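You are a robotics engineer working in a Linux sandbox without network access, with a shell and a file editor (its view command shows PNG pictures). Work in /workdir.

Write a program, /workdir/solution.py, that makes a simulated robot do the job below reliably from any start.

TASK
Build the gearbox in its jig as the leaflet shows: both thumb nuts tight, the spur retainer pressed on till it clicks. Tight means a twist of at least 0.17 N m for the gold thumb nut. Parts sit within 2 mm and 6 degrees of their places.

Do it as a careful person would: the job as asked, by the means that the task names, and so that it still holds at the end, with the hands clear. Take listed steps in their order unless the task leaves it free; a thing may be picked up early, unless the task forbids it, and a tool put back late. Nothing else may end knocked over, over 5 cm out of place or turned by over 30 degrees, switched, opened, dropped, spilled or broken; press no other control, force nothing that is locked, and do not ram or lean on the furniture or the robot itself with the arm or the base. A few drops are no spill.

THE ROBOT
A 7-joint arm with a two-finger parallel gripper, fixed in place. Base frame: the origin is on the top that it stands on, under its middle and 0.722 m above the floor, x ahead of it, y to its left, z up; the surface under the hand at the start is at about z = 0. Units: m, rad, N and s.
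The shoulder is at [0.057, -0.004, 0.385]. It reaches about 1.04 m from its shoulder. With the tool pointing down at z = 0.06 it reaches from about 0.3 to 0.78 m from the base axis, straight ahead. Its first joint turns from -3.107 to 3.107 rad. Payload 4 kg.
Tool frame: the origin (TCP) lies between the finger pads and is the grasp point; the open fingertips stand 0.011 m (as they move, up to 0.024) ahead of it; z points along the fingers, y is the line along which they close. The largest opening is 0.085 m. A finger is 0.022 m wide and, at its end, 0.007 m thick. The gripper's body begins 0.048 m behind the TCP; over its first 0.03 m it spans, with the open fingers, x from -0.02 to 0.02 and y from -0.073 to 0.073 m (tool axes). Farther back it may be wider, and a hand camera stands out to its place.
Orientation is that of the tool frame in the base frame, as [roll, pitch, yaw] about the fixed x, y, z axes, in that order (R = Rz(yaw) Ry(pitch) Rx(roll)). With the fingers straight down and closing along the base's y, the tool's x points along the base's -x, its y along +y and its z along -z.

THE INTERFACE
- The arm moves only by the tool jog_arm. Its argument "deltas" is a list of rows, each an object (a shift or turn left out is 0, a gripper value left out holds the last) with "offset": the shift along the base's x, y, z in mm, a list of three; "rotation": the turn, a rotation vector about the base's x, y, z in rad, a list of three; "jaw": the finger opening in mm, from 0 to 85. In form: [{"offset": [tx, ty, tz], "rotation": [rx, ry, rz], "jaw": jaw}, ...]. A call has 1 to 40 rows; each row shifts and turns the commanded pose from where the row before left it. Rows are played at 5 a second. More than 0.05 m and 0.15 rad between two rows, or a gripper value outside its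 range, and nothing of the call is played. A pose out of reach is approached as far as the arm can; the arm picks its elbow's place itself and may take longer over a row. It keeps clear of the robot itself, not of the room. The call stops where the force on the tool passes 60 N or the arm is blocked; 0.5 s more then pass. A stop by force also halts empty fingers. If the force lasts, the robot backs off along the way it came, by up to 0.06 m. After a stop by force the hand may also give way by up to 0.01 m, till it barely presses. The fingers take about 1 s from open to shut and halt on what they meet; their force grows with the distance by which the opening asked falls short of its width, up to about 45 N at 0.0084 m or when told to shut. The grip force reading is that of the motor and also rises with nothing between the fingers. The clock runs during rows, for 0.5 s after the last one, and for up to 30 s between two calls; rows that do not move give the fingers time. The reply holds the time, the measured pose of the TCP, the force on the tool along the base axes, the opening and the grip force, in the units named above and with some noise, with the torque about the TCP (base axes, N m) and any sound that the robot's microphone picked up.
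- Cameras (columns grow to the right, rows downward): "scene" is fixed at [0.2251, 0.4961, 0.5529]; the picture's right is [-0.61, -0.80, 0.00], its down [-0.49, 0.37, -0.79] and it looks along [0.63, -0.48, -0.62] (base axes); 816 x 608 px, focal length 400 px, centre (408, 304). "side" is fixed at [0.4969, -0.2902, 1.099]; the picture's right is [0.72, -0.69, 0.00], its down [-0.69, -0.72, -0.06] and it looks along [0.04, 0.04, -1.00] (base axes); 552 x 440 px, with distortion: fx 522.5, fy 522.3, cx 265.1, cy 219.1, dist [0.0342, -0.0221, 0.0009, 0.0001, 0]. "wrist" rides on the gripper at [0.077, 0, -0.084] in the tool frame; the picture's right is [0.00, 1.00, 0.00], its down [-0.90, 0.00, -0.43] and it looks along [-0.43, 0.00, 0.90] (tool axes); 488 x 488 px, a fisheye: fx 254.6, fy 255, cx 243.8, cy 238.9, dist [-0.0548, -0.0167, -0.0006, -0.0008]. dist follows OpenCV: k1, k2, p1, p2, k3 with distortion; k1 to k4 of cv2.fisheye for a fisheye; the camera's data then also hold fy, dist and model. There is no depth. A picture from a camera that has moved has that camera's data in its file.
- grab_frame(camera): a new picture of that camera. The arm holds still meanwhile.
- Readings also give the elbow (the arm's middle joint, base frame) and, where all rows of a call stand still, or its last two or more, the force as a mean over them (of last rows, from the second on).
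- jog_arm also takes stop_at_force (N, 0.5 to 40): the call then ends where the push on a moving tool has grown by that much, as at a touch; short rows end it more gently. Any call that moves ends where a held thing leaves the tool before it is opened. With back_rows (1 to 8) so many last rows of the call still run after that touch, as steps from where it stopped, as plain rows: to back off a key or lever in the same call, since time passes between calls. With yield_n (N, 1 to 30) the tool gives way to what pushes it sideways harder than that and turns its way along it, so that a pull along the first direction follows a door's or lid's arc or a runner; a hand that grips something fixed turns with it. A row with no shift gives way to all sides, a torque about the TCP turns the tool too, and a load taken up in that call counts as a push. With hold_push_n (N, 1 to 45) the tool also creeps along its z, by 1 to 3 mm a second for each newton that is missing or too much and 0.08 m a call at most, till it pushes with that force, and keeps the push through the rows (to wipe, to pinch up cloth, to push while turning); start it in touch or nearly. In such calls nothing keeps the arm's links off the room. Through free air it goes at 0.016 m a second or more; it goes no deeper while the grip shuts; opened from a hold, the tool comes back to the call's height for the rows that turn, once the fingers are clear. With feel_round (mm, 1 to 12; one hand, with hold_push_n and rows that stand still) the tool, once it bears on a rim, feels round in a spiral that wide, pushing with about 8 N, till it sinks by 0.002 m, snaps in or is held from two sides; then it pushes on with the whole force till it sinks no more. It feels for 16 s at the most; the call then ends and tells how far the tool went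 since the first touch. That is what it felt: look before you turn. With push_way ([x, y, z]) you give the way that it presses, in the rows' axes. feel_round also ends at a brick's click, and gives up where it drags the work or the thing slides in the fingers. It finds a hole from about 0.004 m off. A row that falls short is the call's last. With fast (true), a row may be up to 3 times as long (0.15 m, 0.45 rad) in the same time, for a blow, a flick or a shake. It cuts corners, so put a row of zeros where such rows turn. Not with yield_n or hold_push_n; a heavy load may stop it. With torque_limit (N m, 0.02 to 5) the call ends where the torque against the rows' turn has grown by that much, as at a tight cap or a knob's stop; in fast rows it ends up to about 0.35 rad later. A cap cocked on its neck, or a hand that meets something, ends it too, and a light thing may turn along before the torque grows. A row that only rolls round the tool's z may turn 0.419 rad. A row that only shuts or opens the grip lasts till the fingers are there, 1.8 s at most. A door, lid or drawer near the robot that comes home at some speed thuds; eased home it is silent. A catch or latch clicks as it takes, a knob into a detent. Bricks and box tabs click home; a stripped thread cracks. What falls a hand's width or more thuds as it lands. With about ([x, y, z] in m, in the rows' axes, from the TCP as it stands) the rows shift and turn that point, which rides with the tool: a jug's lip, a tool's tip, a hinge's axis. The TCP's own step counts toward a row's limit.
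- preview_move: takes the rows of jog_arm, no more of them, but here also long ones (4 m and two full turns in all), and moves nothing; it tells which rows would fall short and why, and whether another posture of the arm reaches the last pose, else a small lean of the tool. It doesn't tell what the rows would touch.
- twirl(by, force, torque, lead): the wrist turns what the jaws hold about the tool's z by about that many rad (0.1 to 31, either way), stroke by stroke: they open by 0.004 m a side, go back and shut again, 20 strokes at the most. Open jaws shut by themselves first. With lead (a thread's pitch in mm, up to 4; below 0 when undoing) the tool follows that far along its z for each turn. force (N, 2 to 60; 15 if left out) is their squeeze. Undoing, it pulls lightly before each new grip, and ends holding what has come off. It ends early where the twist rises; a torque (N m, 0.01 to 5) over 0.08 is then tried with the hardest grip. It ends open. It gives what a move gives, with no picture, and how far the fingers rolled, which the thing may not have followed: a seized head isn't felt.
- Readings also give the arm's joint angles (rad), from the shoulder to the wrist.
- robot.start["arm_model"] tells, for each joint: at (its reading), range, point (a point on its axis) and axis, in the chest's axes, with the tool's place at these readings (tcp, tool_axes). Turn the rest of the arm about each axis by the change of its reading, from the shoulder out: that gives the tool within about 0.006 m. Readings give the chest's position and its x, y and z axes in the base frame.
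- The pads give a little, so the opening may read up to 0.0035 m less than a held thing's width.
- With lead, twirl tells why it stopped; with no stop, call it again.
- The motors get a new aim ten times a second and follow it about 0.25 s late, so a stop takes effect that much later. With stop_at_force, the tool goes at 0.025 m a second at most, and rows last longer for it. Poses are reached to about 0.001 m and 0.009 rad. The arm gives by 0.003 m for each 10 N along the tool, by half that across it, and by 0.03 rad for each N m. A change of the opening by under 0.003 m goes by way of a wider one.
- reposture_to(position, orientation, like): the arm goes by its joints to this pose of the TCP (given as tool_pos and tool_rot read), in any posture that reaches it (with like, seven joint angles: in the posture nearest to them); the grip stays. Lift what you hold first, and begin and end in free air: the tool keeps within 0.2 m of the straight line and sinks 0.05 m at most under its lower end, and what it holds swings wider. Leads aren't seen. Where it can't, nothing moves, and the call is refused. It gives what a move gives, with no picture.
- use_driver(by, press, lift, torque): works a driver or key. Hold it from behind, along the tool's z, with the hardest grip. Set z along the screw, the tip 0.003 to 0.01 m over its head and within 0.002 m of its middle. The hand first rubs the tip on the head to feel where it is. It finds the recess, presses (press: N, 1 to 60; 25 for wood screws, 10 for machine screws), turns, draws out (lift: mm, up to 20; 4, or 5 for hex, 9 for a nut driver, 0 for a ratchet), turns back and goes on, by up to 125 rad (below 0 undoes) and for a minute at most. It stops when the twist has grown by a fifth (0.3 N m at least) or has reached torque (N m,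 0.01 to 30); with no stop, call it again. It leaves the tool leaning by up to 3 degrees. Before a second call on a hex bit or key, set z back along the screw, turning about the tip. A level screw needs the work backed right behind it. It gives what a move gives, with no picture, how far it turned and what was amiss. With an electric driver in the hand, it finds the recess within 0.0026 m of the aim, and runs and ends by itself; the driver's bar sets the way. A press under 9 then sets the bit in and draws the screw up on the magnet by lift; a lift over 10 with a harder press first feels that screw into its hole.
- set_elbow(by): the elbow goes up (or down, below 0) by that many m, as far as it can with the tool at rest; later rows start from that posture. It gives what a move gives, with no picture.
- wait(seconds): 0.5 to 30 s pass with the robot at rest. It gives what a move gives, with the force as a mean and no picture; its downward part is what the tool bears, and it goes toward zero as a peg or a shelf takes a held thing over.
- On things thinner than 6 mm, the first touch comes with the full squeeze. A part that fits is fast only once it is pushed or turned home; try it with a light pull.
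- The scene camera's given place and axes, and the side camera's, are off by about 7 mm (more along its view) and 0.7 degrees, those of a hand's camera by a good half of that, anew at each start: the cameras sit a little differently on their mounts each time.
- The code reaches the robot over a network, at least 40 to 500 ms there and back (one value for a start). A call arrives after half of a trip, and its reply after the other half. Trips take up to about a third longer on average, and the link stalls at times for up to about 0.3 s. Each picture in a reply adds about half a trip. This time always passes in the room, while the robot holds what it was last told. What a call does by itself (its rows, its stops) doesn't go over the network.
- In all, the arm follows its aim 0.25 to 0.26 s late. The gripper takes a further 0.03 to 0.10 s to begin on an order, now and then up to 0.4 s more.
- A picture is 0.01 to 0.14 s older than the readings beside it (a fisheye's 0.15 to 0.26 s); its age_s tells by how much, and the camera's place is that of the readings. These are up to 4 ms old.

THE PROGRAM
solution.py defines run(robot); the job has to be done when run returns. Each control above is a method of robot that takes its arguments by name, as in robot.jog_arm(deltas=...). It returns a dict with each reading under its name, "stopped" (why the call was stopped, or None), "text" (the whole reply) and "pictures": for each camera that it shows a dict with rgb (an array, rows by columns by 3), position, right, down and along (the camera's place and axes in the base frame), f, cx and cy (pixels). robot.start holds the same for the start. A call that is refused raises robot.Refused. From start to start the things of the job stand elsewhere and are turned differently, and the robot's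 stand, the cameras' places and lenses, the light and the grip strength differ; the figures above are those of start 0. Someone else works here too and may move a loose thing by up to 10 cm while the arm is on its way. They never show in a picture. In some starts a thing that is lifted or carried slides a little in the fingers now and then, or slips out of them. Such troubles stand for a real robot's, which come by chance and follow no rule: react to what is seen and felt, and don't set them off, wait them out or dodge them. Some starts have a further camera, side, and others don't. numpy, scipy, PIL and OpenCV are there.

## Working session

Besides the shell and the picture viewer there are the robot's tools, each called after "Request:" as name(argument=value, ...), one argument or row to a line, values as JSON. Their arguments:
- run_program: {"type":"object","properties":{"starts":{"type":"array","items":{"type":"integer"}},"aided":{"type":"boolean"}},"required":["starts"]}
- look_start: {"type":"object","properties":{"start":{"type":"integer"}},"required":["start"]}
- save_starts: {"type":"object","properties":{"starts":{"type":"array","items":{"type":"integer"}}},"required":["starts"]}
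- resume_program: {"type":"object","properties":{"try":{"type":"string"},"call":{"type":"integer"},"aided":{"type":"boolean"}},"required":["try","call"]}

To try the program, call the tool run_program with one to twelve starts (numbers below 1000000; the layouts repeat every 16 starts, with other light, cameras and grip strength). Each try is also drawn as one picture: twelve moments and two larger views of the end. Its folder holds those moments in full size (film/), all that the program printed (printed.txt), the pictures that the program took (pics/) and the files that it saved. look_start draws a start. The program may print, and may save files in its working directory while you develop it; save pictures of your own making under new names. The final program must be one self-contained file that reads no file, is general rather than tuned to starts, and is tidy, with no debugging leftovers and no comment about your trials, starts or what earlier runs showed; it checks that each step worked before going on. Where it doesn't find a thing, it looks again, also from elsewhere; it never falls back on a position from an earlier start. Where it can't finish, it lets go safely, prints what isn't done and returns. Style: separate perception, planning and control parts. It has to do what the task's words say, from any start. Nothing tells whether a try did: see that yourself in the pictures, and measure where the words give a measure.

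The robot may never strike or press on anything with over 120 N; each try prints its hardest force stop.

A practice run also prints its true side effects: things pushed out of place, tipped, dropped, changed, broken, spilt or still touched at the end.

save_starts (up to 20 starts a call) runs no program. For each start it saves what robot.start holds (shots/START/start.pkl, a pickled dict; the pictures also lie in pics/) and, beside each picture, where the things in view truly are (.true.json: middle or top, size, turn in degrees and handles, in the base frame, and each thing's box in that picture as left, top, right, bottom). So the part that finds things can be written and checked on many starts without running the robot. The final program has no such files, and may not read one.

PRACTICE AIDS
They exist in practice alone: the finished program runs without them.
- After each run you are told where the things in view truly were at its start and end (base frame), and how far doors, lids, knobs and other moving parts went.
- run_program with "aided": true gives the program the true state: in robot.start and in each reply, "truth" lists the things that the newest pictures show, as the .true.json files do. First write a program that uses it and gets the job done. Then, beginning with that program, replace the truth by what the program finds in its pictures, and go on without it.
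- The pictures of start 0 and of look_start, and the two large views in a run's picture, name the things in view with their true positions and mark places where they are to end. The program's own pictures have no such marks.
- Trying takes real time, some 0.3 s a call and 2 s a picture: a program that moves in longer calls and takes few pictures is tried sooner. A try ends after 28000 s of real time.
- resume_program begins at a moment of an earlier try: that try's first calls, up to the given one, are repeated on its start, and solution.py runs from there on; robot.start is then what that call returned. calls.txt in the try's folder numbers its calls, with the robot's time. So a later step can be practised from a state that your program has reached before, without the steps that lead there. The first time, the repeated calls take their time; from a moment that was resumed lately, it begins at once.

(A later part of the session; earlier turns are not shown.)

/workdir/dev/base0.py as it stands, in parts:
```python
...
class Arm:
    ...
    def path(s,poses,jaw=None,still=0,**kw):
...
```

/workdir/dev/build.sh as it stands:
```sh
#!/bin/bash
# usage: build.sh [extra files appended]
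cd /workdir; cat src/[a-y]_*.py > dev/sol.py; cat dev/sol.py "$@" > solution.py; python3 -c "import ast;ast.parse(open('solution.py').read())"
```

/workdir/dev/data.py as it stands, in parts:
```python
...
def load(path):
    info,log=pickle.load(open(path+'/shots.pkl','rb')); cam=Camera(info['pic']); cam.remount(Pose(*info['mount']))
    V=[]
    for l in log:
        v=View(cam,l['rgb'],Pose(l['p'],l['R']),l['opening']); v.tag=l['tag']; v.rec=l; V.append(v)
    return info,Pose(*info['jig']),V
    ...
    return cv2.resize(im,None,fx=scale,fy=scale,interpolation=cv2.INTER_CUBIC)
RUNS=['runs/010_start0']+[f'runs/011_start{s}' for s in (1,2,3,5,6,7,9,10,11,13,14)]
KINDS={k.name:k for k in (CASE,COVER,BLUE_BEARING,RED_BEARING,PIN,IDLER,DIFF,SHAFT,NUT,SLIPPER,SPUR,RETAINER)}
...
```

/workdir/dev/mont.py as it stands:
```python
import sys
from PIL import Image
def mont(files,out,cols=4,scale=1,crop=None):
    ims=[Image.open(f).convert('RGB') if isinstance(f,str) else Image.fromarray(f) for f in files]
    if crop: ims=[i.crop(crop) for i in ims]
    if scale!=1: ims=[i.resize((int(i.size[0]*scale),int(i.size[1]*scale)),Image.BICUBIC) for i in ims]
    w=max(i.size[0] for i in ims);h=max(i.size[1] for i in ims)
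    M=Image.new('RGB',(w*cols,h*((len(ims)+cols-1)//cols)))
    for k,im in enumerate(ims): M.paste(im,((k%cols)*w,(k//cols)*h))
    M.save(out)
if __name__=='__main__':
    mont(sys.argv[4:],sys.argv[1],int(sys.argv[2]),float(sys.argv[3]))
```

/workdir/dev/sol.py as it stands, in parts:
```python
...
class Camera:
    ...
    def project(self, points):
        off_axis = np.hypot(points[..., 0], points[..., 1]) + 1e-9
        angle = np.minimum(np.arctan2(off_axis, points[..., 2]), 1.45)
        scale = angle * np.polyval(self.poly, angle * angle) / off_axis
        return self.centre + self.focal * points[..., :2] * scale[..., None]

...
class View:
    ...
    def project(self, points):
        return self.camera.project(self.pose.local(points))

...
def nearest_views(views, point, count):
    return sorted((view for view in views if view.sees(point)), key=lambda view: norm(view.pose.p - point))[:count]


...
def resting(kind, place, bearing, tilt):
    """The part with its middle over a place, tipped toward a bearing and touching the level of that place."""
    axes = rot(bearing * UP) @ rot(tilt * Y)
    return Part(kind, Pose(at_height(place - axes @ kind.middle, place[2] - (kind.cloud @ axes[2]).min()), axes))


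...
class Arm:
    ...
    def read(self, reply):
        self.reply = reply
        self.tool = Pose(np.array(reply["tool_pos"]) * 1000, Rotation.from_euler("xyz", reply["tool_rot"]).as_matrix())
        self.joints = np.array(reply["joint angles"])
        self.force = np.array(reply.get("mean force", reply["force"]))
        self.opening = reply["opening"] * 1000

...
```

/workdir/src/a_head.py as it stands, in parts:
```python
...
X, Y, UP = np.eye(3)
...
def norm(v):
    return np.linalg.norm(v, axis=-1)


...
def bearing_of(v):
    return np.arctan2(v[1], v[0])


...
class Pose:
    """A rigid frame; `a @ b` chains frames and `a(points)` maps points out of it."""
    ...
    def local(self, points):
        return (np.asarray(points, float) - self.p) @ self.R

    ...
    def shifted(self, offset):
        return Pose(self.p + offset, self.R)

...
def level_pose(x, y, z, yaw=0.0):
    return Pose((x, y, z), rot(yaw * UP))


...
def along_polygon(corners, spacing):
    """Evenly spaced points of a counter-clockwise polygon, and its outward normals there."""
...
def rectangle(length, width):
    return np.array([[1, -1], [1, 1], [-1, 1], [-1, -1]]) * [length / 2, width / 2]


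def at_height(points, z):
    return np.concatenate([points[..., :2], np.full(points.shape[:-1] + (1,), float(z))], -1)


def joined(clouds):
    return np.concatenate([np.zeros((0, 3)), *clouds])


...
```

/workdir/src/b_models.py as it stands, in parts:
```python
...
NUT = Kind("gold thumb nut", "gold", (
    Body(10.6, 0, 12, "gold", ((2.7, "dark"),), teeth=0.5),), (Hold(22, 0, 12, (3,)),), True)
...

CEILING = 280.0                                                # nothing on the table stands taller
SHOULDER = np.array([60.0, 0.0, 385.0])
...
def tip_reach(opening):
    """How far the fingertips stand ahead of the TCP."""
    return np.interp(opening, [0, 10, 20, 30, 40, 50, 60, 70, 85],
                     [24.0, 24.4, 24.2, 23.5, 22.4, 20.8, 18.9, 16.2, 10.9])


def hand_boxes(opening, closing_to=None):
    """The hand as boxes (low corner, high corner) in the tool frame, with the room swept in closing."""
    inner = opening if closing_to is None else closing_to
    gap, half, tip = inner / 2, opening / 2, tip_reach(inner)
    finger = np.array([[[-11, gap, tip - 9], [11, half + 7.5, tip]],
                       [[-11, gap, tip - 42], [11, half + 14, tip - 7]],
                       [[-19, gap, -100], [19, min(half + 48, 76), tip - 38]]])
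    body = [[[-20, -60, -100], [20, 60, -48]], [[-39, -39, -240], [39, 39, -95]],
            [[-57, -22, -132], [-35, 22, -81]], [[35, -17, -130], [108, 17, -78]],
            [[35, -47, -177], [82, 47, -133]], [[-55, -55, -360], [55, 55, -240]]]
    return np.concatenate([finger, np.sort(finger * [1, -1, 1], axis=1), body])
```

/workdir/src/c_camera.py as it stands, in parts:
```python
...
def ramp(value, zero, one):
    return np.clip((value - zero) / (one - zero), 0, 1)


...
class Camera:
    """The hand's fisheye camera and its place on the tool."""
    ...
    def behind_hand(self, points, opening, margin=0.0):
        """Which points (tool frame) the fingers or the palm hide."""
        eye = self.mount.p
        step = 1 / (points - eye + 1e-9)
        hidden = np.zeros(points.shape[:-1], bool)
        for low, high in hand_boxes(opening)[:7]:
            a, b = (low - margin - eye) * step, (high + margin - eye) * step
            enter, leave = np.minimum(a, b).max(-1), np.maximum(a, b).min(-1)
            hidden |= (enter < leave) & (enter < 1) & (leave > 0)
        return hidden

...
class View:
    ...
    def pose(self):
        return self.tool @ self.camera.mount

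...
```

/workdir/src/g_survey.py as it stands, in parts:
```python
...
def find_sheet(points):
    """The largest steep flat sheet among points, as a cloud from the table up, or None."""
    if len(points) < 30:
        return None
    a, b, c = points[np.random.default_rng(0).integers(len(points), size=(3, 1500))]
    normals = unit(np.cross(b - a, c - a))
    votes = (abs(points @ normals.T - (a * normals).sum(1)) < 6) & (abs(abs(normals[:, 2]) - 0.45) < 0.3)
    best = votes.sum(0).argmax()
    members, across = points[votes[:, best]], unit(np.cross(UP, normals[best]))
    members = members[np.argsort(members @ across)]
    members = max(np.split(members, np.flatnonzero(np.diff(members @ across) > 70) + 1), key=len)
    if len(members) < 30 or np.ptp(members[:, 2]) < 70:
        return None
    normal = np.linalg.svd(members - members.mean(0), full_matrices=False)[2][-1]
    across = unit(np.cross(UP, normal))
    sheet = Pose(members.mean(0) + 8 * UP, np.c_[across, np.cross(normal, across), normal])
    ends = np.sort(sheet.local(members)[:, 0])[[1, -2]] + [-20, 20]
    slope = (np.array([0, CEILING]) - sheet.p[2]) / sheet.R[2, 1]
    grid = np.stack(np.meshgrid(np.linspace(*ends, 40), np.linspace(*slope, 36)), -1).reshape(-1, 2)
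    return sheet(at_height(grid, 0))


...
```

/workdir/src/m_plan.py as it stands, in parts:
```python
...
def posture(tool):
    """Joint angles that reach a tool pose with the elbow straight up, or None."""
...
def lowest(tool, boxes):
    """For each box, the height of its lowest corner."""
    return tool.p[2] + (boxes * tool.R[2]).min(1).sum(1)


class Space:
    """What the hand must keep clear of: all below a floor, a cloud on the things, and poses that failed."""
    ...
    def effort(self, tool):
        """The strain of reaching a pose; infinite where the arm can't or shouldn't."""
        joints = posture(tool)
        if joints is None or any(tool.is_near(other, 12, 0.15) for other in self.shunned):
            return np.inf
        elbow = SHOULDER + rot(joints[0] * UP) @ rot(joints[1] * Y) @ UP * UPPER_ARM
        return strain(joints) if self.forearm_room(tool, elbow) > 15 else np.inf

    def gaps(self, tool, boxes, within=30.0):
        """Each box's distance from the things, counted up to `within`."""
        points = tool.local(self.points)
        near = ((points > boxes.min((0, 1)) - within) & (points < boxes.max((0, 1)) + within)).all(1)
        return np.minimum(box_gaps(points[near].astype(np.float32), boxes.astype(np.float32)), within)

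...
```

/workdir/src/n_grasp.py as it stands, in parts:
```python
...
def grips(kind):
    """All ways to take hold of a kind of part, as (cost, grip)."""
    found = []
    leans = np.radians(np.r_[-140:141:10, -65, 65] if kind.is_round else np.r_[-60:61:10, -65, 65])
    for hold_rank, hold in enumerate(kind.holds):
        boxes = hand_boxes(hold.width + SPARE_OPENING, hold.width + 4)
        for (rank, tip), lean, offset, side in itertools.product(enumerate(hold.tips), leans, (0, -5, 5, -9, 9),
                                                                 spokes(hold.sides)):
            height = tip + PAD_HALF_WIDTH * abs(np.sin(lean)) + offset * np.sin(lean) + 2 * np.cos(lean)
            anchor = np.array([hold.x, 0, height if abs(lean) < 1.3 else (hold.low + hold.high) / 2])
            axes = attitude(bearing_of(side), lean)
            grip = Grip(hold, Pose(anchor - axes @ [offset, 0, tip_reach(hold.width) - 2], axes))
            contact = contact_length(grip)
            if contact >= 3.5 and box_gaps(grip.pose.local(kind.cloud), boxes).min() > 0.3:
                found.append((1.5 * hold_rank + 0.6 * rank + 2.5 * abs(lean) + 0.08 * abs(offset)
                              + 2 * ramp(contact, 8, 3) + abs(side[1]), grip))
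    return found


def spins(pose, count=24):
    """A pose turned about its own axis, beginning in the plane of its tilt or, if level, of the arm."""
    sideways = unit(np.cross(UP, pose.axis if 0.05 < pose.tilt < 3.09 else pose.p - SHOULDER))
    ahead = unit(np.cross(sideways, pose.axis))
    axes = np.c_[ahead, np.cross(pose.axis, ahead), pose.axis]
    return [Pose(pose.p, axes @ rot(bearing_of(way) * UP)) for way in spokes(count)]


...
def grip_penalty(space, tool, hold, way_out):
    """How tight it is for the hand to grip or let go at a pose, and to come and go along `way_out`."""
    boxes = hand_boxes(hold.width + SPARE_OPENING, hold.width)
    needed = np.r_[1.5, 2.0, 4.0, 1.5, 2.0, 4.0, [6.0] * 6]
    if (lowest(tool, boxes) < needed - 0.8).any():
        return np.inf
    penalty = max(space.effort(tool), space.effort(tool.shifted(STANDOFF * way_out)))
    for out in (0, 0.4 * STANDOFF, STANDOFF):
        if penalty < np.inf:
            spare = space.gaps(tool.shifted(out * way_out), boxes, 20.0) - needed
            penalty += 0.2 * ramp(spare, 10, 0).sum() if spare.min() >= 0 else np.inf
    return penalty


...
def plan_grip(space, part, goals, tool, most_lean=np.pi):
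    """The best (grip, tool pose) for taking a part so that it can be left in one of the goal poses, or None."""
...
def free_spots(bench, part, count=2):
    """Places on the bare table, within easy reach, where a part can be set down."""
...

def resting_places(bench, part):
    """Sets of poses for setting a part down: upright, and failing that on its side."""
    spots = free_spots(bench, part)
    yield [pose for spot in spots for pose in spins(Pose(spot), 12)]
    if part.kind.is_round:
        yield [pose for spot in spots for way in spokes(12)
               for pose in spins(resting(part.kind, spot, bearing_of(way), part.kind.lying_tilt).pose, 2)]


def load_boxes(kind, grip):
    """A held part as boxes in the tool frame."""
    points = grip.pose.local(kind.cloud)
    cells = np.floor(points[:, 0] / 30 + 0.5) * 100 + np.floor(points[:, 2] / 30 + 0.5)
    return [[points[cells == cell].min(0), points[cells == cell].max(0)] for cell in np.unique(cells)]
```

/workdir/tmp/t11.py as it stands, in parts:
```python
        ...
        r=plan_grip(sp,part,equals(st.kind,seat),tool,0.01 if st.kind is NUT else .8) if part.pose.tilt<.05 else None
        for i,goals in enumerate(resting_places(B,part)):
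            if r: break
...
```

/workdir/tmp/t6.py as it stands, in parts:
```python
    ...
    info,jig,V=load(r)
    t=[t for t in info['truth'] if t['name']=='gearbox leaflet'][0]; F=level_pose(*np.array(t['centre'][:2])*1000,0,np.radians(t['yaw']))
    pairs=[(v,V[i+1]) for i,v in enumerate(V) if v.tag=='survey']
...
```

View /workdir/tmp/m.png

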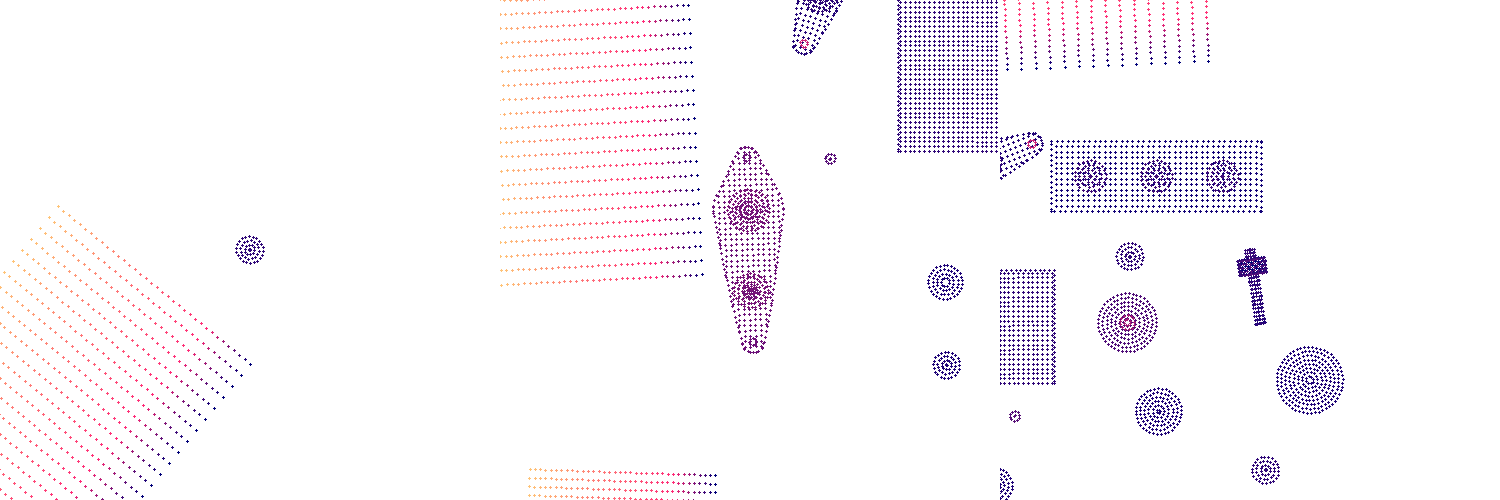

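```bash
cd /workdir && python3 - <<'E'
p='src/b_models.py'; s=open(p).read()
a=s.index('def hand_boxes(')
s=s[:a]+'''def hand_boxes(opening, closing_to=None):
    """The hand as boxes (low corner, high corner) in the tool frame, from the fingertips back."""
    inner = opening if closing_to is None else closing_to
    gap, half, tip = inner / 2, opening / 2, tip_reach(inner)
    finger = np.array([[[-11, gap, tip - 9], [11, half + 7.5, tip]],
                       [[-11, gap, tip - 42], [11, half + 14, tip - 7]],
                       [[-19, gap, -100], [19, half + 31, tip - 39]],
                       [[-15, gap, -100], [15, max(half + 32, min(half + 50, 68)), tip - 55]]])
    body = [[[-20, -66, -100], [20, 66, -50]], [[-39, -39, -240], [39, 39, -95]],
            [[-57, -22, -132], [-35, 22, -81]], [[35, -17, -130], [108, 17, -78]],
            [[35, -47, -177], [82, 47, -133]], [[-55, -55, -360], [55, 55, -240]]]
    return np.r_[np.stack([finger, np.sort(finger * [1, -1, 1], axis=1)], 1).reshape(-1, 2, 3), body]


HAND_CLEARANCES = np.r_[1.5, 1.5, 2, 2, 4, 4, 4, 4, [6] * 6]


'''
open(p,'w').write(s)
p='src/c_camera.py'; s=open(p).read(); s=s.replace('hand_boxes(opening)[:7]','hand_boxes(opening)[:9]'); open(p,'w').write(s)
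p='src/n_grasp.py'; s=open(p).read()
s=s.replace('''    needed = np.r_[1.5, 2.0, 4.0, 1.5, 2.0, 4.0, [6.0] * 6]
''','').replace('< needed - 0.8','< HAND_CLEARANCES - 0.8').replace('20.0) - needed','20.0) - HAND_CLEARANCES')
open(p,'w').write(s)
E
dev/build.sh; cat > tmp/t13.py <<'E'
import sys; sys.path.insert(0,'dev')
from data import *
L=pickle.load(open('runs/009_start8/shots.pkl','rb')); cam=Camera(L[0]); x=np.load('tmp/cal8b_read_100.npy'); print(x[:6])
ims=[]
for tag in ('lift pin','lift idler gear','pre cover','post case'):
    l=[l for l in L if l['tag']==tag][0]; im=np.ascontiguousarray((255*(l['rgb']/255)**.6).astype(np.uint8))
    m=cam.behind_hand(cam.mount(cam.pixel_rays*1000),l['opening']*1000).astype(np.uint8)
    cv2.drawContours(im,cv2.findContours(m,cv2.RETR_LIST,cv2.CHAIN_APPROX_NONE)[0],-1,(255,0,0),1); ims.append(im[220:])
mont(ims,'tmp/m.png',2,1.5)
info,jig,V=load('runs/011_start9'); print([t for t in info['truth'] if 'shaft' in t['name']])
W=pickle.load(open('tmp/worlds.pkl','rb')); w=W[0]; sp=Space(w['ob'])
P=spins(Pose((991,-210,0)))
for lean in (50,60,65,70):
    G=[g for c,g in sorted(grips(NUT),key=lambda e:e[0]) if abs(np.degrees(g.lean)-lean)<1 and g.pose.R[2,0]>0][:1]
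    for g in G:
        for k in (0,1,2,3):
            T=P[k]@g.pose; print(lean,k,posture(T),sp.effort(T),sp.gaps(T,hand_boxes(32,22))[4:].round(),lowest(T,hand_boxes(32,22)).round()[[0,2,4,9,10]])
E
python3 tmp/t13.py
```

```text
[ 6.37  1.75 -7.7  -5.08  6.75  0.09]
[{'name': 'top shaft', 'centre': [0.329, -0.019, 0.008], 'size': [0.021, 0.021, 0.062], 'yaw': 93.0, 'tilt': 99, 'foot_top_z': [-0.009, 0.025]}]
50 0 [-0.22  1.64  0.    0.37 -0.    0.27  0.  ] 0.40813703571484217 [22.  0. 24.  0.  0.  1.  0. 29. 30. 30.] [ 3.  7. 22. 58. 35.]
50 1 None inf [30.  0. 30.  0.  0. 21. 18. 30. 30. 30.] [ 3.  7. 22. 58. 35.]
50 2 None inf [30.  0. 30.  0.  0. 30. 30. 30. 30. 30.] [ 3.  7. 22. 58. 35.]
50 3 None inf [30. 13. 30.  0.  7. 30. 30. 30. 30. 30.] [ 3.  7. 22. 58. 35.]
60 0 [-0.22  1.61  0.    0.61 -0.   -0.13  0.  ] 0.0 [14.  0. 16.  0.  0.  0.  0. 20. 30. 30.] [ 3.  7. 16. 38. 16.]
60 1 [-0.33  1.66  0.    0.48  1.54 -0.32 -1.34] 1.5708479553972752 [30.  0. 30.  0.  0. 13.  9. 30. 30. 30.] [ 3.  7. 16. 38. 16.]
60 2 None inf [30.  0. 30.  0.  0. 30. 27. 30. 30. 30.] [ 3.  7. 16. 38. 16.]
60 3 None inf [30. 11. 30.  0.  6. 30. 30. 30. 30. 30.] [ 3.  7. 16. 38. 16.]
65 0 [-0.22  1.62  0.    0.67 -0.   -0.29  0.  ] 0.0 [10.  0. 12.  0.  0.  0.  0. 18. 28. 30.] [ 3.  6. 12. 28.  6.]
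65 1 [-0.34  1.67  0.    0.55  1.1  -0.38 -0.91] 0.8239621491579043 [29.  0. 30.  0.  0. 10.  5. 30. 30. 30.] [ 3.  6. 12. 28.  6.]
65 2 None inf [30.  0. 30.  0.  0. 30. 24. 30. 30. 30.] [ 3.  6. 12. 28.  6.]
65 3 None inf [30.  9. 30.  0.  5. 30. 30. 30. 30. 30.] [ 3.  6. 12. 28.  6.]
70 0 [-0.22  1.66  0.    0.69 -0.   -0.43  0.  ] 0.0 [ 6.  0.  8.  0.  0.  0.  0. 17. 25. 30.] [ 3.  5.  9. 17. -4.]
70 1 [-0.34  1.71  0.    0.55  0.88 -0.47 -0.68] 0.297465069157539 [25.  0. 27.  0.  0.  5.  0. 30. 30. 30.] [ 3.  5.  9. 17. -4.]
70 2 None inf [30.  0. 30.  0.  0. 26. 22. 30. 30. 30.] [ 3.  5.  9. 17. -4.]
70 3 None inf [30.  8. 30.  0.  4. 30. 30. 30. 30. 30.] [ 3.  5.  9. 17. -4.]
```

View /workdir/tmp/m.png

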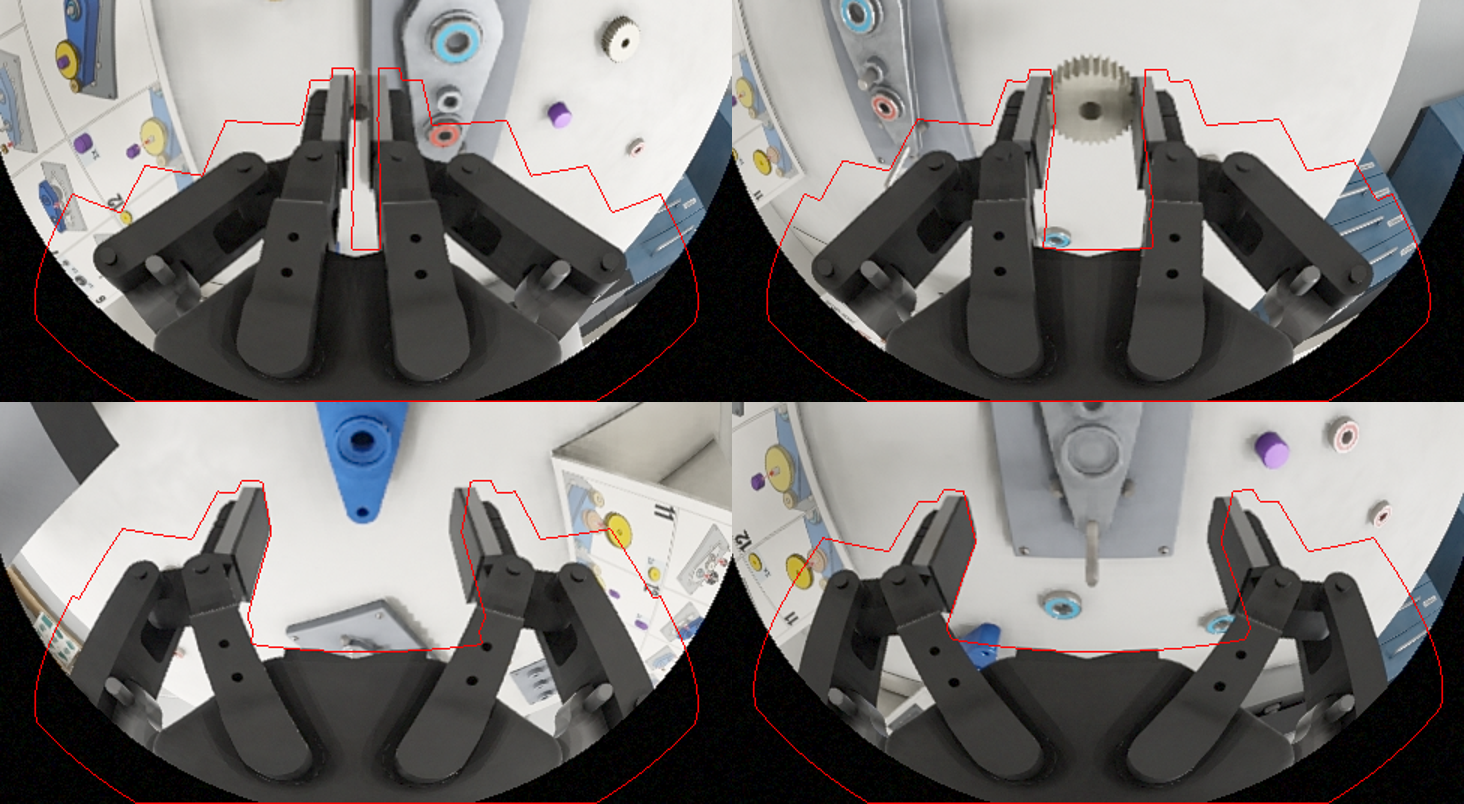

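```bash
cd /workdir && cat > tmp/t14.py <<'E'
import sys; sys.path.insert(0,'dev')
from data import *
W=pickle.load(open('tmp/worlds.pkl','rb')); ims=[]
for s,r in ((0,'runs/010_start0'),(7,'runs/011_start7')):
    info,jig,V=load(r); ob=W[s]['ob']
    t=[t for t in info['truth'] if 'gearbox leaflet' in t['name']][0]; P=level_pose(*np.array(t['centre'][:2])*1000,0,np.radians(t['yaw']))
    c=np.array([940,-190,20.]) if s==0 else np.array([250,500,20.])
    for v in nearest_views(V,c,8)[0:8:3]:
        im=cv2.resize(v.rgb,None,fx=2,fy=2,interpolation=cv2.INTER_CUBIC)
        for k in range(len(ob)//1440):
            g=ob[k*1440:(k+1)*1440].reshape(36,40,3)
            for q in v.project(np.r_[g[0],g[-1],g[:,0],g[:,-1]])*2: cv2.circle(im,tuple(map(int,q)),3,(255,0,0),-1)
        for q in v.project(P(at_height(along_polygon(rectangle(420,193),10)[0],0)))*2: cv2.circle(im,tuple(map(int,q)),3,(0,160,0),-1)
        ims.append(im)
mont(ims,'tmp/m.png',3,.55)
for s,w in W.items():
    info,jig,V=load(RUNS[list(W).index(s)]); ob=w['ob']
    t=[t for t in info['truth'] if 'gearbox leaflet' in t['name']][0]; P=level_pose(*np.array(t['centre'][:2])*1000,0,np.radians(t['yaw']))
    for k in range(len(ob)//1440):
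        g=P.local(ob[k*1440:(k+1)*1440]).reshape(36,40,3)
        if norm(g.mean((0,1))[:2])<150: print(s,t['size'],g[0,0].round(),g[0,-1].round(),g[-1,0].round(),g[-1,-1].round())
E
python3 tmp/t14.py
```

```text
0 [0.42, 0.193, 0.265] [-233. -131.    0.] [ 229. -134.    0.] [-231.   76.  280.] [231.  73. 280.]
1 [0.42, 0.193, 0.265] [-229. -110.    0.] [ 230. -109.    0.] [-230.   70.  280.] [230.  72. 280.]
2 [0.42, 0.193, 0.265] [-212. -119.    0.] [ 215. -115.    0.] [-213.   68.  280.] [213.  72. 280.]
3 [0.42, 0.193, 0.265] [-231. -104.    0.] [ 229. -105.    0.] [-230.   56.  280.] [229.  55. 280.]
5 [0.42, 0.193, 0.265] [ 232. -109.    0.] [-208. -109.    0.] [233.  68. 280.] [-208.   69.  280.]
6 [0.42, 0.193, 0.265] [ 219. -104.    0.] [-231. -109.    0.] [217.  70. 280.] [-233.   65.  280.]
7 [0.42, 0.193, 0.265] [231. -81.   0.] [-230. -104.    0.] [223.  86. 280.] [-238.   63.  280.]
9 [0.42, 0.193, 0.265] [ 236. -100.    0.] [-231. -104.    0.] [235.  58. 280.] [-232.   55.  280.]
10 [0.42, 0.193, 0.265] [ 220. -101.    0.] [-231. -105.    0.] [219.  54. 280.] [-232.   51.  280.]
11 [0.42, 0.193, 0.265] [-231. -101.    0.] [230. -97.   0.] [-233.   67.  280.] [228.  72. 280.]
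13 [0.42, 0.193, 0.265] [-230. -100.    0.] [229. -97.   0.] [-231.   55.  280.] [228.  58. 280.]
14 [0.42, 0.193, 0.265] [231. -96.   0.] [-218.  -95.    0.] [231.  47. 280.] [-218.   48.  280.]
```

View /workdir/tmp/m.png

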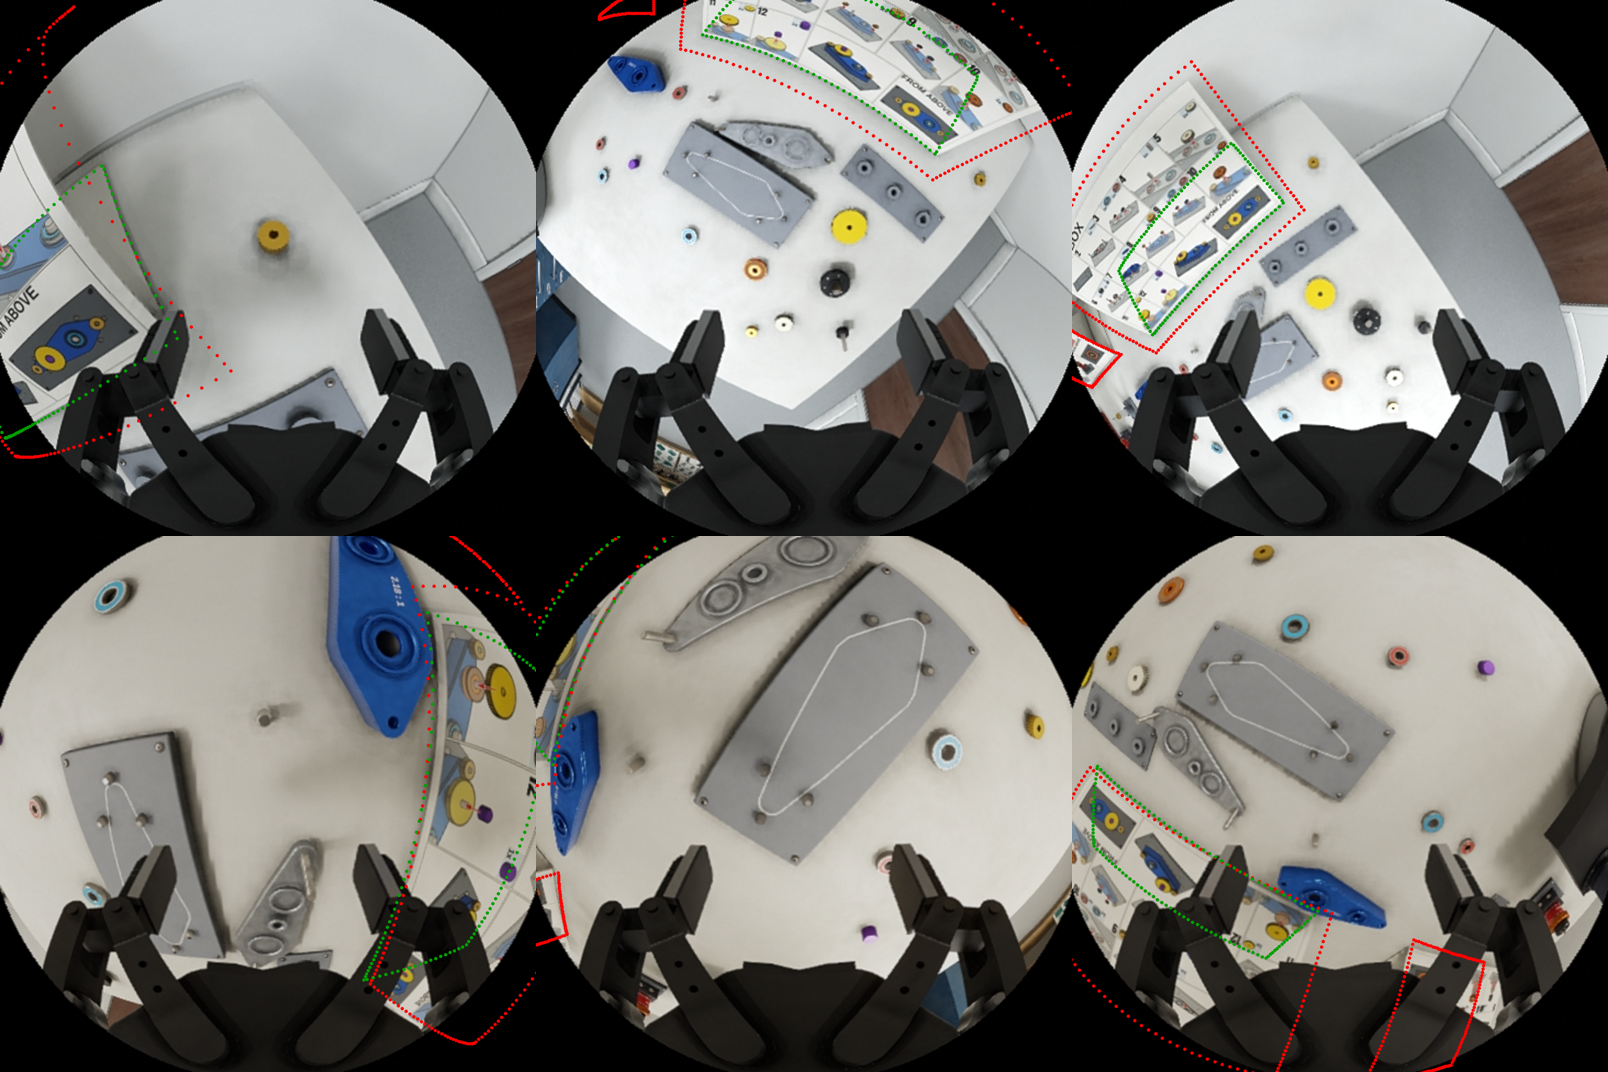

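```bash
cd /workdir && python3 - <<'E'
import sys; sys.path.insert(0,'dev')
from data import *
W=pickle.load(open('tmp/worlds.pkl','rb'))
for (s,w),r in zip(W.items(),RUNS):
    info,jig,V=load(r); ob=w['ob']
    t=[t for t in info['truth'] if 'gearbox leaflet' in t['name']][0]; P=level_pose(*np.array(t['centre'][:2])*1000,0,np.radians(t['yaw']))
    for k in range(len(ob)//1440):
        g=P.local(ob[k*1440:(k+1)*1440])
        if norm(g.mean(0)[:2])<150:
            a,b=np.meshgrid(np.linspace(-215,215,40),np.linspace(0,1,36)); ob[k*1440:(k+1)*1440]=P(np.c_[a.ravel(),-101+160*b.ravel(),280*b.ravel()])
pickle.dump(W,open('tmp/worlds.pkl','wb'))
p='src/g_survey.py'; s=open(p).read()
s=s.replace('''    sheet = Pose(members.mean(0) + 8 * UP, np.c_[across, np.cross(normal, across), normal])
    ends = np.sort(sheet.local(members)[:, 0])[[1, -2]] + [-20, 20]
''','''    sheet = Pose(members.mean(0) + 5 * UP, np.c_[across, np.cross(normal, across), normal])
    ends = np.sort(sheet.local(members)[:, 0])[[1, -2]]
    ends += np.clip(LEAFLET_WIDTH - np.ptp(ends), 3, 30) * np.array([-1, 1])
''')
open(p,'w').write(s)
p='src/b_models.py'; s=open(p).read()
s=s.replace('''CEILING = 280.0 ''','''LEAFLET_WIDTH = 422.0
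CEILING = 280.0 ''')
open(p,'w').write(s)
E
dev/build.sh; python3 tmp/t11.py | tr '|' '\n' | grep -E "FAIL|cover|case|r1013|stage1"; python3 tmp/t13.py | tail -16
```

```text
 gearbox cover seat r454 lean0/0 w59 tip15.0 c11.8 0.1s 
 FAIL gold thumb nut r1013
 gearbox cover seat r455 lean0/0 w59 tip15.0 c11.8 0.2s 
 gearbox cover seat r321 lean10/-10 w59 tip5.0 c20.0 0.2s 
 gearbox cover seat r528 lean0/0 w59 tip15.0 c11.8 0.0s 
 top shaft stage1 r360 lean100/-16 w8 tip29.0 c22.2 1.4s 
50 0 [-0.22  1.64  0.    0.37 -0.    0.27  0.  ] 0.40813703571484217 [30.  0. 30.  0.  0. 18. 19. 30. 30. 30.] [ 3.  7. 22. 58. 35.]
50 1 None inf [30. 11. 30.  0.  0. 30. 30. 30. 30. 30.] [ 3.  7. 22. 58. 35.]
50 2 None inf [30. 22. 30.  5. 11. 30. 30. 30. 30. 30.] [ 3.  7. 22. 58. 35.]
50 3 None inf [30. 30. 30. 17. 29. 30. 30. 30. 30. 30.] [ 3.  7. 22. 58. 35.]
60 0 [-0.22  1.61  0.    0.61 -0.   -0.13  0.  ] 0.0 [30.  0. 30.  0.  0. 10. 11. 30. 30. 30.] [ 3.  7. 16. 38. 16.]
60 1 [-0.33  1.66  0.    0.48  1.54 -0.32 -1.34] 1.5708479553972752 [30.  5. 30.  0.  0. 30. 30. 30. 30. 30.] [ 3.  7. 16. 38. 16.]
60 2 None inf [30. 19. 30.  2. 10. 30. 30. 30. 30. 30.] [ 3.  7. 16. 38. 16.]
60 3 None inf [30. 30. 30. 15. 30. 30. 30. 30. 30. 30.] [ 3.  7. 16. 38. 16.]
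65 0 [-0.22  1.62  0.    0.67 -0.   -0.29  0.  ] 0.0 [30.  0. 30.  0.  0.  8.  8. 30. 30. 30.] [ 3.  6. 12. 28.  6.]
65 1 [-0.34  1.67  0.    0.55  1.1  -0.38 -0.91] 0.8239621491579043 [30.  4. 30.  0.  0. 30. 30. 30. 30. 30.] [ 3.  6. 12. 28.  6.]
65 2 None inf [30. 18. 30.  2. 11. 30. 30. 30. 30. 30.] [ 3.  6. 12. 28.  6.]
65 3 None inf [30. 30. 30. 15. 30. 30. 30. 30. 30. 30.] [ 3.  6. 12. 28.  6.]
70 0 [-0.22  1.66  0.    0.69 -0.   -0.43  0.  ] 0.0 [30.  0. 30.  0.  0.  4.  3. 30. 30. 30.] [ 3.  5.  9. 17. -4.]
70 1 [-0.34  1.71  0.    0.55  0.88 -0.47 -0.68] 0.297465069157539 [30.  1. 30.  0.  0. 30. 30. 30. 30. 30.] [ 3.  5.  9. 17. -4.]
70 2 None inf [30. 16. 30.  0.  8. 30. 30. 30. 30. 30.] [ 3.  5.  9. 17. -4.]
70 3 None inf [30. 29. 30. 14. 28. 30. 30. 30. 30. 30.] [ 3.  5.  9. 17. -4.]
```

```bash
cd /workdir && python3 - <<'E'
p='src/b_models.py'; s=open(p).read()
s=s.replace('''                       [[-19, gap, -100], [19, half + 31, tip - 39]],
                       [[-15, gap, -100], [15, max(half + 32, min(half + 50, 68)), tip - 55]]])
    body = [[[-20, -66, -100], [20, 66, -50]], [[-39, -39, -240], [39, 39, -95]],''','''                       [[-19, gap, heel], [19, half + 31, tip - 39]],
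                       [[-14, gap, heel], [14, max(half + 32, min(62 + half / 4, 68)), tip - 55]]])
    body = [[[-20, -46, -100], [20, 46, -50]], [[-39, -39, -240], [39, 39, -95]],''')
s=s.replace("gap, half, tip = inner / 2, opening / 2, tip_reach(inner)","gap, half, tip, heel = inner / 2, opening / 2, tip_reach(inner), -70 - 0.28 * opening")
open(p,'w').write(s)
p='src/c_camera.py'; s=open(p).read()
s=s.replace("for low, high in hand_boxes(opening)[:9]:","for low, high in hand_boxes(opening)[:10]:")
open(p,'w').write(s)
p='src/n_grasp.py'; s=open(p).read()
s=s.replace("leans = np.radians(np.r_[-140:141:10, -65, 65] if kind.is_round else np.r_[-60:61:10, -65, 65])","leans = np.radians(np.r_[-140:141:10, 45, 55, 65] if kind.is_round else np.r_[-60:61:10, 45, 55, 65])")
a=s.index('def resting_places('); b=s.index('def load_boxes(')
s=s[:a]+'''def resting_places(bench, space, part):
    """Sets of poses for setting a part down: upright, and failing that lying so that it can be stood up."""
    kind, spots = part.kind, free_spots(bench, part)
    upright = [pose for spot in spots for pose in spins(Pose(spot), 12)]
    yield upright
    if kind.is_round and part.pose.tilt > 1:
        lying = [resting(kind, spot, bearing_of(spot - SHOULDER) + turn, kind.lying_tilt)
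                 for spot in spots for turn in (-1.57, 1.57)]
        yield [pose for other in lying if plan_grip(space, other, upright, other.pose) for pose in spins(other.pose, 2)]


'''+s[b:]
open(p,'w').write(s)
E
sed -i 's/resting_places(B,part)/resting_places(B,sp,part)/; s/^        for i,goals in enumerate(\(.*\)):$/        for i,goals in enumerate(\1 if not r else ()):/' tmp/t11.py
dev/build.sh; python3 tmp/t11.py | tr '|' '\n' | grep -E "FAIL|cover|case|r1013|stage1"
```

```text
 gearbox cover seat r454 lean0/0 w59 tip15.0 c11.8 0.1s 
 FAIL gold thumb nut r1013
 gearbox cover seat r455 lean0/0 w59 tip15.0 c11.8 0.1s 
 gearbox cover seat r321 lean10/-10 w59 tip5.0 c20.0 0.1s 
 gearbox cover seat r528 lean0/0 w59 tip15.0 c11.8 0.0s 
 top shaft stage1 r360 lean100/-16 w8 tip29.0 c22.2 2.1s 
```

```bash
cd /workdir && cat > tmp/t15.py <<'E'
import sys; sys.path.insert(0,'dev')
from data import *
W=pickle.load(open('tmp/worlds.pkl','rb')); w=W[0]; sp=Space(joined([w['ob'],w['fx']]))
P=spins(Pose((991,-210,0)),48)
for lean in (55,60,65):
    G=[g for c,g in sorted(grips(NUT),key=lambda e:e[0]) if abs(np.degrees(g.lean)-lean)<1 and g.pose.R[2,0]>0][:1]
    for g in G:
        for k in (1,2,3):
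            T=P[k]@g.pose; print(lean,k,posture(T),sp.effort(T),sp.effort(T.shifted(-45*T.axis)))
            for o in (0,18,45): print('     ',(sp.gaps(T.shifted(-o*T.axis),hand_boxes(32,22))-HAND_CLEARANCES)[[1,3,5,7,8,9,10,13]].round())
E
python3 tmp/t15.py
```

```text
55 1 [-0.27  1.62  0.    0.49 -1.07  0.17  1.17] 1.5663408099534406 1.2735894335642561
      [28. 28. -2. -4. -3. 22. 22. 24.]
      [28. 28. -2. -4.  1. 24. 24. 24.]
      [28. 18. -2. -3. 19. 24. 24. 24.]
55 2 [-0.32  1.67  0.    0.37 -1.04  0.34  1.23] 1.2798044692044563 1.4513895639276844
      [28. 28.  4. -4.  3. 24. 24. 24.]
      [28. 28.  4. -4. 10. 24. 24. 24.]
      [28. 25.  6.  7. 24. 24. 24. 24.]
55 3 None inf 0.6722383305209979
      [28. 28. 10. -4. 10. 24. 24. 24.]
      [28. 28. 10. -4. 21. 24. 24. 24.]
      [28. 28. 16. 18. 24. 24. 24. 24.]
60 1 [-0.28  1.62  0.    0.58  1.03 -0.19 -0.92] 1.315940137014182 0.11600101331008363
      [28. 28. -4. -4. -6. 18. 18. 24.]
      [28. 27. -4. -4. -0. 24. 24. 24.]
      [28. 14. -4. -4. 17. 24. 24. 24.]
60 2 [-0.33  1.66  0.    0.48  1.54 -0.32 -1.34] 1.5708479553972752 0.7424566319880427
      [28. 28.  1. -4. -0. 24. 24. 24.]
      [28. 28.  1. -4. 10. 24. 24. 24.]
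      [28. 22.  4.  5. 24. 24. 24. 24.]
60 3 [-0.38  1.76  0.    0.23 -1.23  0.5   1.49] 1.1779952307962698 0.5174554881729152
      [28. 28.  9. -4.  8. 24. 24. 24.]
      [28. 28.  9. -4. 19. 24. 24. 24.]
      [28. 28. 14. 17. 24. 24. 24. 24.]
65 1 [-0.28  1.63  0.    0.64  0.59 -0.31 -0.48] 0.15754075204582188 0.0
      [28. 28. -4. -4. -6. 14. 14. 24.]
      [28. 24. -4. -4. -3. 24. 24. 24.]
      [28. 11. -3. -4. 14. 24. 24. 24.]
65 2 [-0.34  1.67  0.    0.55  1.1  -0.38 -0.91] 0.8239621491579043 0.1863614936968651
      [28. 28.  0. -4. -2. 24. 24. 24.]
      [28. 25.  0. -4.  8. 24. 24. 24.]
      [28. 20.  4.  4. 24. 24. 24. 24.]
65 3 [-0.39  1.75  0.    0.33  1.55 -0.5  -1.29] 0.9728064365266701 0.12039820647509658
      [28. 28.  6. -4.  6. 24. 24. 24.]
      [28. 28.  6. -2. 19. 24. 24. 24.]
      [28. 27. 13. 16. 24. 24. 24. 24.]
```

```bash
cd /workdir && python3 - <<'E'
p='src/b_models.py'; s=open(p).read()
a=s.index('def hand_boxes(')
s=s[:a]+'''def hand_boxes(opening, closing_to=None):
    """The hand as boxes (low corner, high corner) in the tool frame, from the fingertips back."""
    inner = opening if closing_to is None else closing_to
    gap, half, tip = inner / 2, opening / 2, tip_reach(inner)
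    knuckle, widest, heel = half + 31, min(62 + half / 4, 68), -70 - 0.28 * opening
    finger = np.array([[[-11, gap, tip - 9], [11, half + 7.5, tip]],
                       [[-11, gap, tip - 42], [11, half + 14, tip - 7]],
                       [[-19, gap, heel], [19, knuckle, tip - 41]],
                       [[-14, gap, heel], [14, (knuckle + widest) / 2, tip - 51]]])
    body = [[[-14, -widest, heel], [14, widest, -50]], [[-20, -46, -100], [20, 46, -50]],
            [[-39, -39, -240], [39, 39, -95]], [[-57, -22, -132], [-35, 22, -81]],
            [[35, -17, -130], [108, 17, -78]], [[35, -47, -177], [82, 47, -133]], [[-55, -55, -360], [55, 55, -240]]]
    return np.r_[np.stack([finger, np.sort(finger * [1, -1, 1], axis=1)], 1).reshape(-1, 2, 3), body]


HAND_CLEARANCES = np.r_[1.5, 1.5, 2, 2, [3] * 6, [6] * 5]


'''
open(p,'w').write(s)
p='src/c_camera.py'; s=open(p).read()
s=s.replace("hand_boxes(opening)[:10]:","hand_boxes(opening)[:11]:")
open(p,'w').write(s)
E
dev/build.sh; python3 tmp/t11.py | tr '|' '\n' | grep -E "FAIL|cover|case|r1013|stage1";  python3 tmp/t15.py | head -24
```

```text
 gearbox cover seat r454 lean0/0 w59 tip15.0 c11.8 0.0s 
 FAIL gold thumb nut r1013
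 gearbox cover seat r455 lean0/0 w59 tip15.0 c11.8 0.1s 
 gearbox cover seat r321 lean10/-10 w59 tip5.0 c20.0 0.1s 
 top shaft stage1 r360 lean100/-16 w8 tip29.0 c22.2 2.3s 
55 1 [-0.27  1.62  0.    0.49 -1.07  0.17  1.17] 1.5663408099534406 1.2735894335642561
      [28. 28. -1. -3. -3.  0. 22. 24.]
      [28. 28. -1. -3. -3.  4. 24. 24.]
      [28. 18. -1. -0.  8. 22. 24. 24.]
55 2 [-0.32  1.67  0.    0.37 -1.04  0.34  1.23] 1.2798044692044563 1.4513895639276844
      [28. 28.  5. -1. -3.  6. 24. 24.]
      [28. 28.  5. -1.  1. 13. 24. 24.]
      [28. 25.  8. 10. 21. 27. 24. 24.]
55 3 None inf 0.6722383305209979
      [28. 28. 11.  4. -2. 13. 24. 24.]
      [28. 28. 11.  4. 12. 24. 24. 24.]
      [28. 28. 19. 21. 27. 27. 24. 24.]
60 1 [-0.28  1.62  0.    0.58  1.03 -0.19 -0.92] 1.315940137014182 0.11600101331008363
      [28. 28. -3. -3. -3. -3. 18. 24.]
      [28. 27. -3. -3. -3.  3. 24. 24.]
      [28. 14. -2. -1.  6. 20. 24. 24.]
60 2 [-0.33  1.66  0.    0.48  1.54 -0.32 -1.34] 1.5708479553972752 0.7424566319880427
      [28. 28.  2. -3. -3.  3. 24. 24.]
      [28. 28.  2. -3.  1. 13. 24. 24.]
      [28. 22.  7.  9. 20. 27. 24. 24.]
60 3 [-0.38  1.76  0.    0.23 -1.23  0.5   1.49] 1.1779952307962698 0.5174554881729152
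      [28. 28. 10.  3. -2. 11. 24. 24.]
      [28. 28. 10.  3. 12. 22. 24. 24.]
      [28. 28. 17. 20. 27. 27. 24. 24.]
```

```bash
cd /workdir && python3 - <<'E'
p='src/b_models.py'; s=open(p).read()
a=s.index('def hand_boxes(')
s=s[:a]+'''def hand_boxes(opening, closing_to=None):
    """The hand as boxes (low corner, high corner) in the tool frame, from the fingertips back."""
    inner = opening if closing_to is None else closing_to
    gap, half, tip, heel = inner / 2, opening / 2, tip_reach(inner), -70 - 0.28 * opening
    links = zip(np.linspace(half + 31, min(61 + half / 4, 67), 4)[1:], np.linspace(tip - 53, heel + 5, 4))
    finger = np.array([[[-11, gap, tip - 9], [11, half + 7.5, tip]],
                       [[-11, gap, tip - 42], [11, half + 14, tip - 7]],
                       [[-19, gap, heel], [19, half + 31, tip - 41]],
                       *([[-14, gap, heel], [14, y, z]] for y, z in links)])
    body = [[[-20, -46, -100], [20, 46, -50]], [[-39, -39, -240], [39, 39, -95]],
            [[-57, -22, -132], [-35, 22, -81]], [[35, -17, -130], [108, 17, -78]],
            [[35, -47, -177], [82, 47, -133]], [[-55, -55, -360], [55, 55, -240]]]
    return np.r_[np.stack([finger, np.sort(finger * [1, -1, 1], axis=1)], 1).reshape(-1, 2, 3), body]


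HAND_CLEARANCES = np.r_[[1.5] * 12, [6.0] * 6]                  # for each of these boxes


'''
open(p,'w').write(s)
p='src/c_camera.py'; s=open(p).read()
s=s.replace("hand_boxes(opening)[:11]:","hand_boxes(opening)[:-4]:")
open(p,'w').write(s)
p='src/n_grasp.py'; s=open(p).read()
s=s.replace("penalty += 0.2 * ramp(spare, 10, 0).sum() if spare.min() >= 0 else np.inf","penalty += ramp(spare.min(), 12, 0) ** 2 if spare.min() >= 0 else np.inf").replace("def spins(pose, count=24)","def spins(pose, count=36)")
open(p,'w').write(s)
E
dev/build.sh; python3 tmp/t11.py | tr '|' '\n' | grep -E "FAIL|cover|case|r1013|stage1|^[0-9]"
```

```text
0 3s differential gear seat r801 lean10/10 w12 tip24.0 c16.0 0.0s 
 gearbox cover seat r454 lean0/0 w59 tip15.0 c11.8 0.1s 
 gold thumb nut stage0 r1013 lean55/55 w22 tip3.0 c8.5 0.2s
1 5s idler pin seat r514 lean0/0 w8 tip14.0 c7.8 1.5s 
2 3s differential gear seat r928 lean30/30 w12 tip24.0 c13.0 0.1s 
3 4s idler gear seat r759 lean10/10 w31 tip2.0 c8.0 0.4s 
5 3s differential gear seat r847 lean10/10 w12 tip24.0 c16.0 0.0s 
 gearbox cover seat r455 lean0/0 w59 tip15.0 c11.8 0.1s 
6 3s idler pin seat r861 lean30/30 w8 tip9.5 c7.5 0.5s 
 gearbox cover seat r321 lean10/-10 w59 tip5.0 c20.0 0.1s 
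7 3s top shaft seat r799 lean10/10 w8 tip35.0 c25.0 0.0s 
9 9s idler pin seat r286 lean10/-10 w8 tip9.5 c10.5 0.8s 
 top shaft stage1 r360 lean90/20 w8 tip30.0 c22.0 3.6s 
10 3s idler gear seat r259 lean10/-10 w31 tip2.0 c8.0 0.1s 
11 4s idler pin seat r942 lean30/30 w8 tip9.5 c7.5 0.4s 
13 4s idler gear seat r259 lean10/-10 w31 tip2.0 c8.0 0.2s 
14 3s differential gear seat r852 lean20/20 w12 tip24.0 c14.2 0.1s 
```

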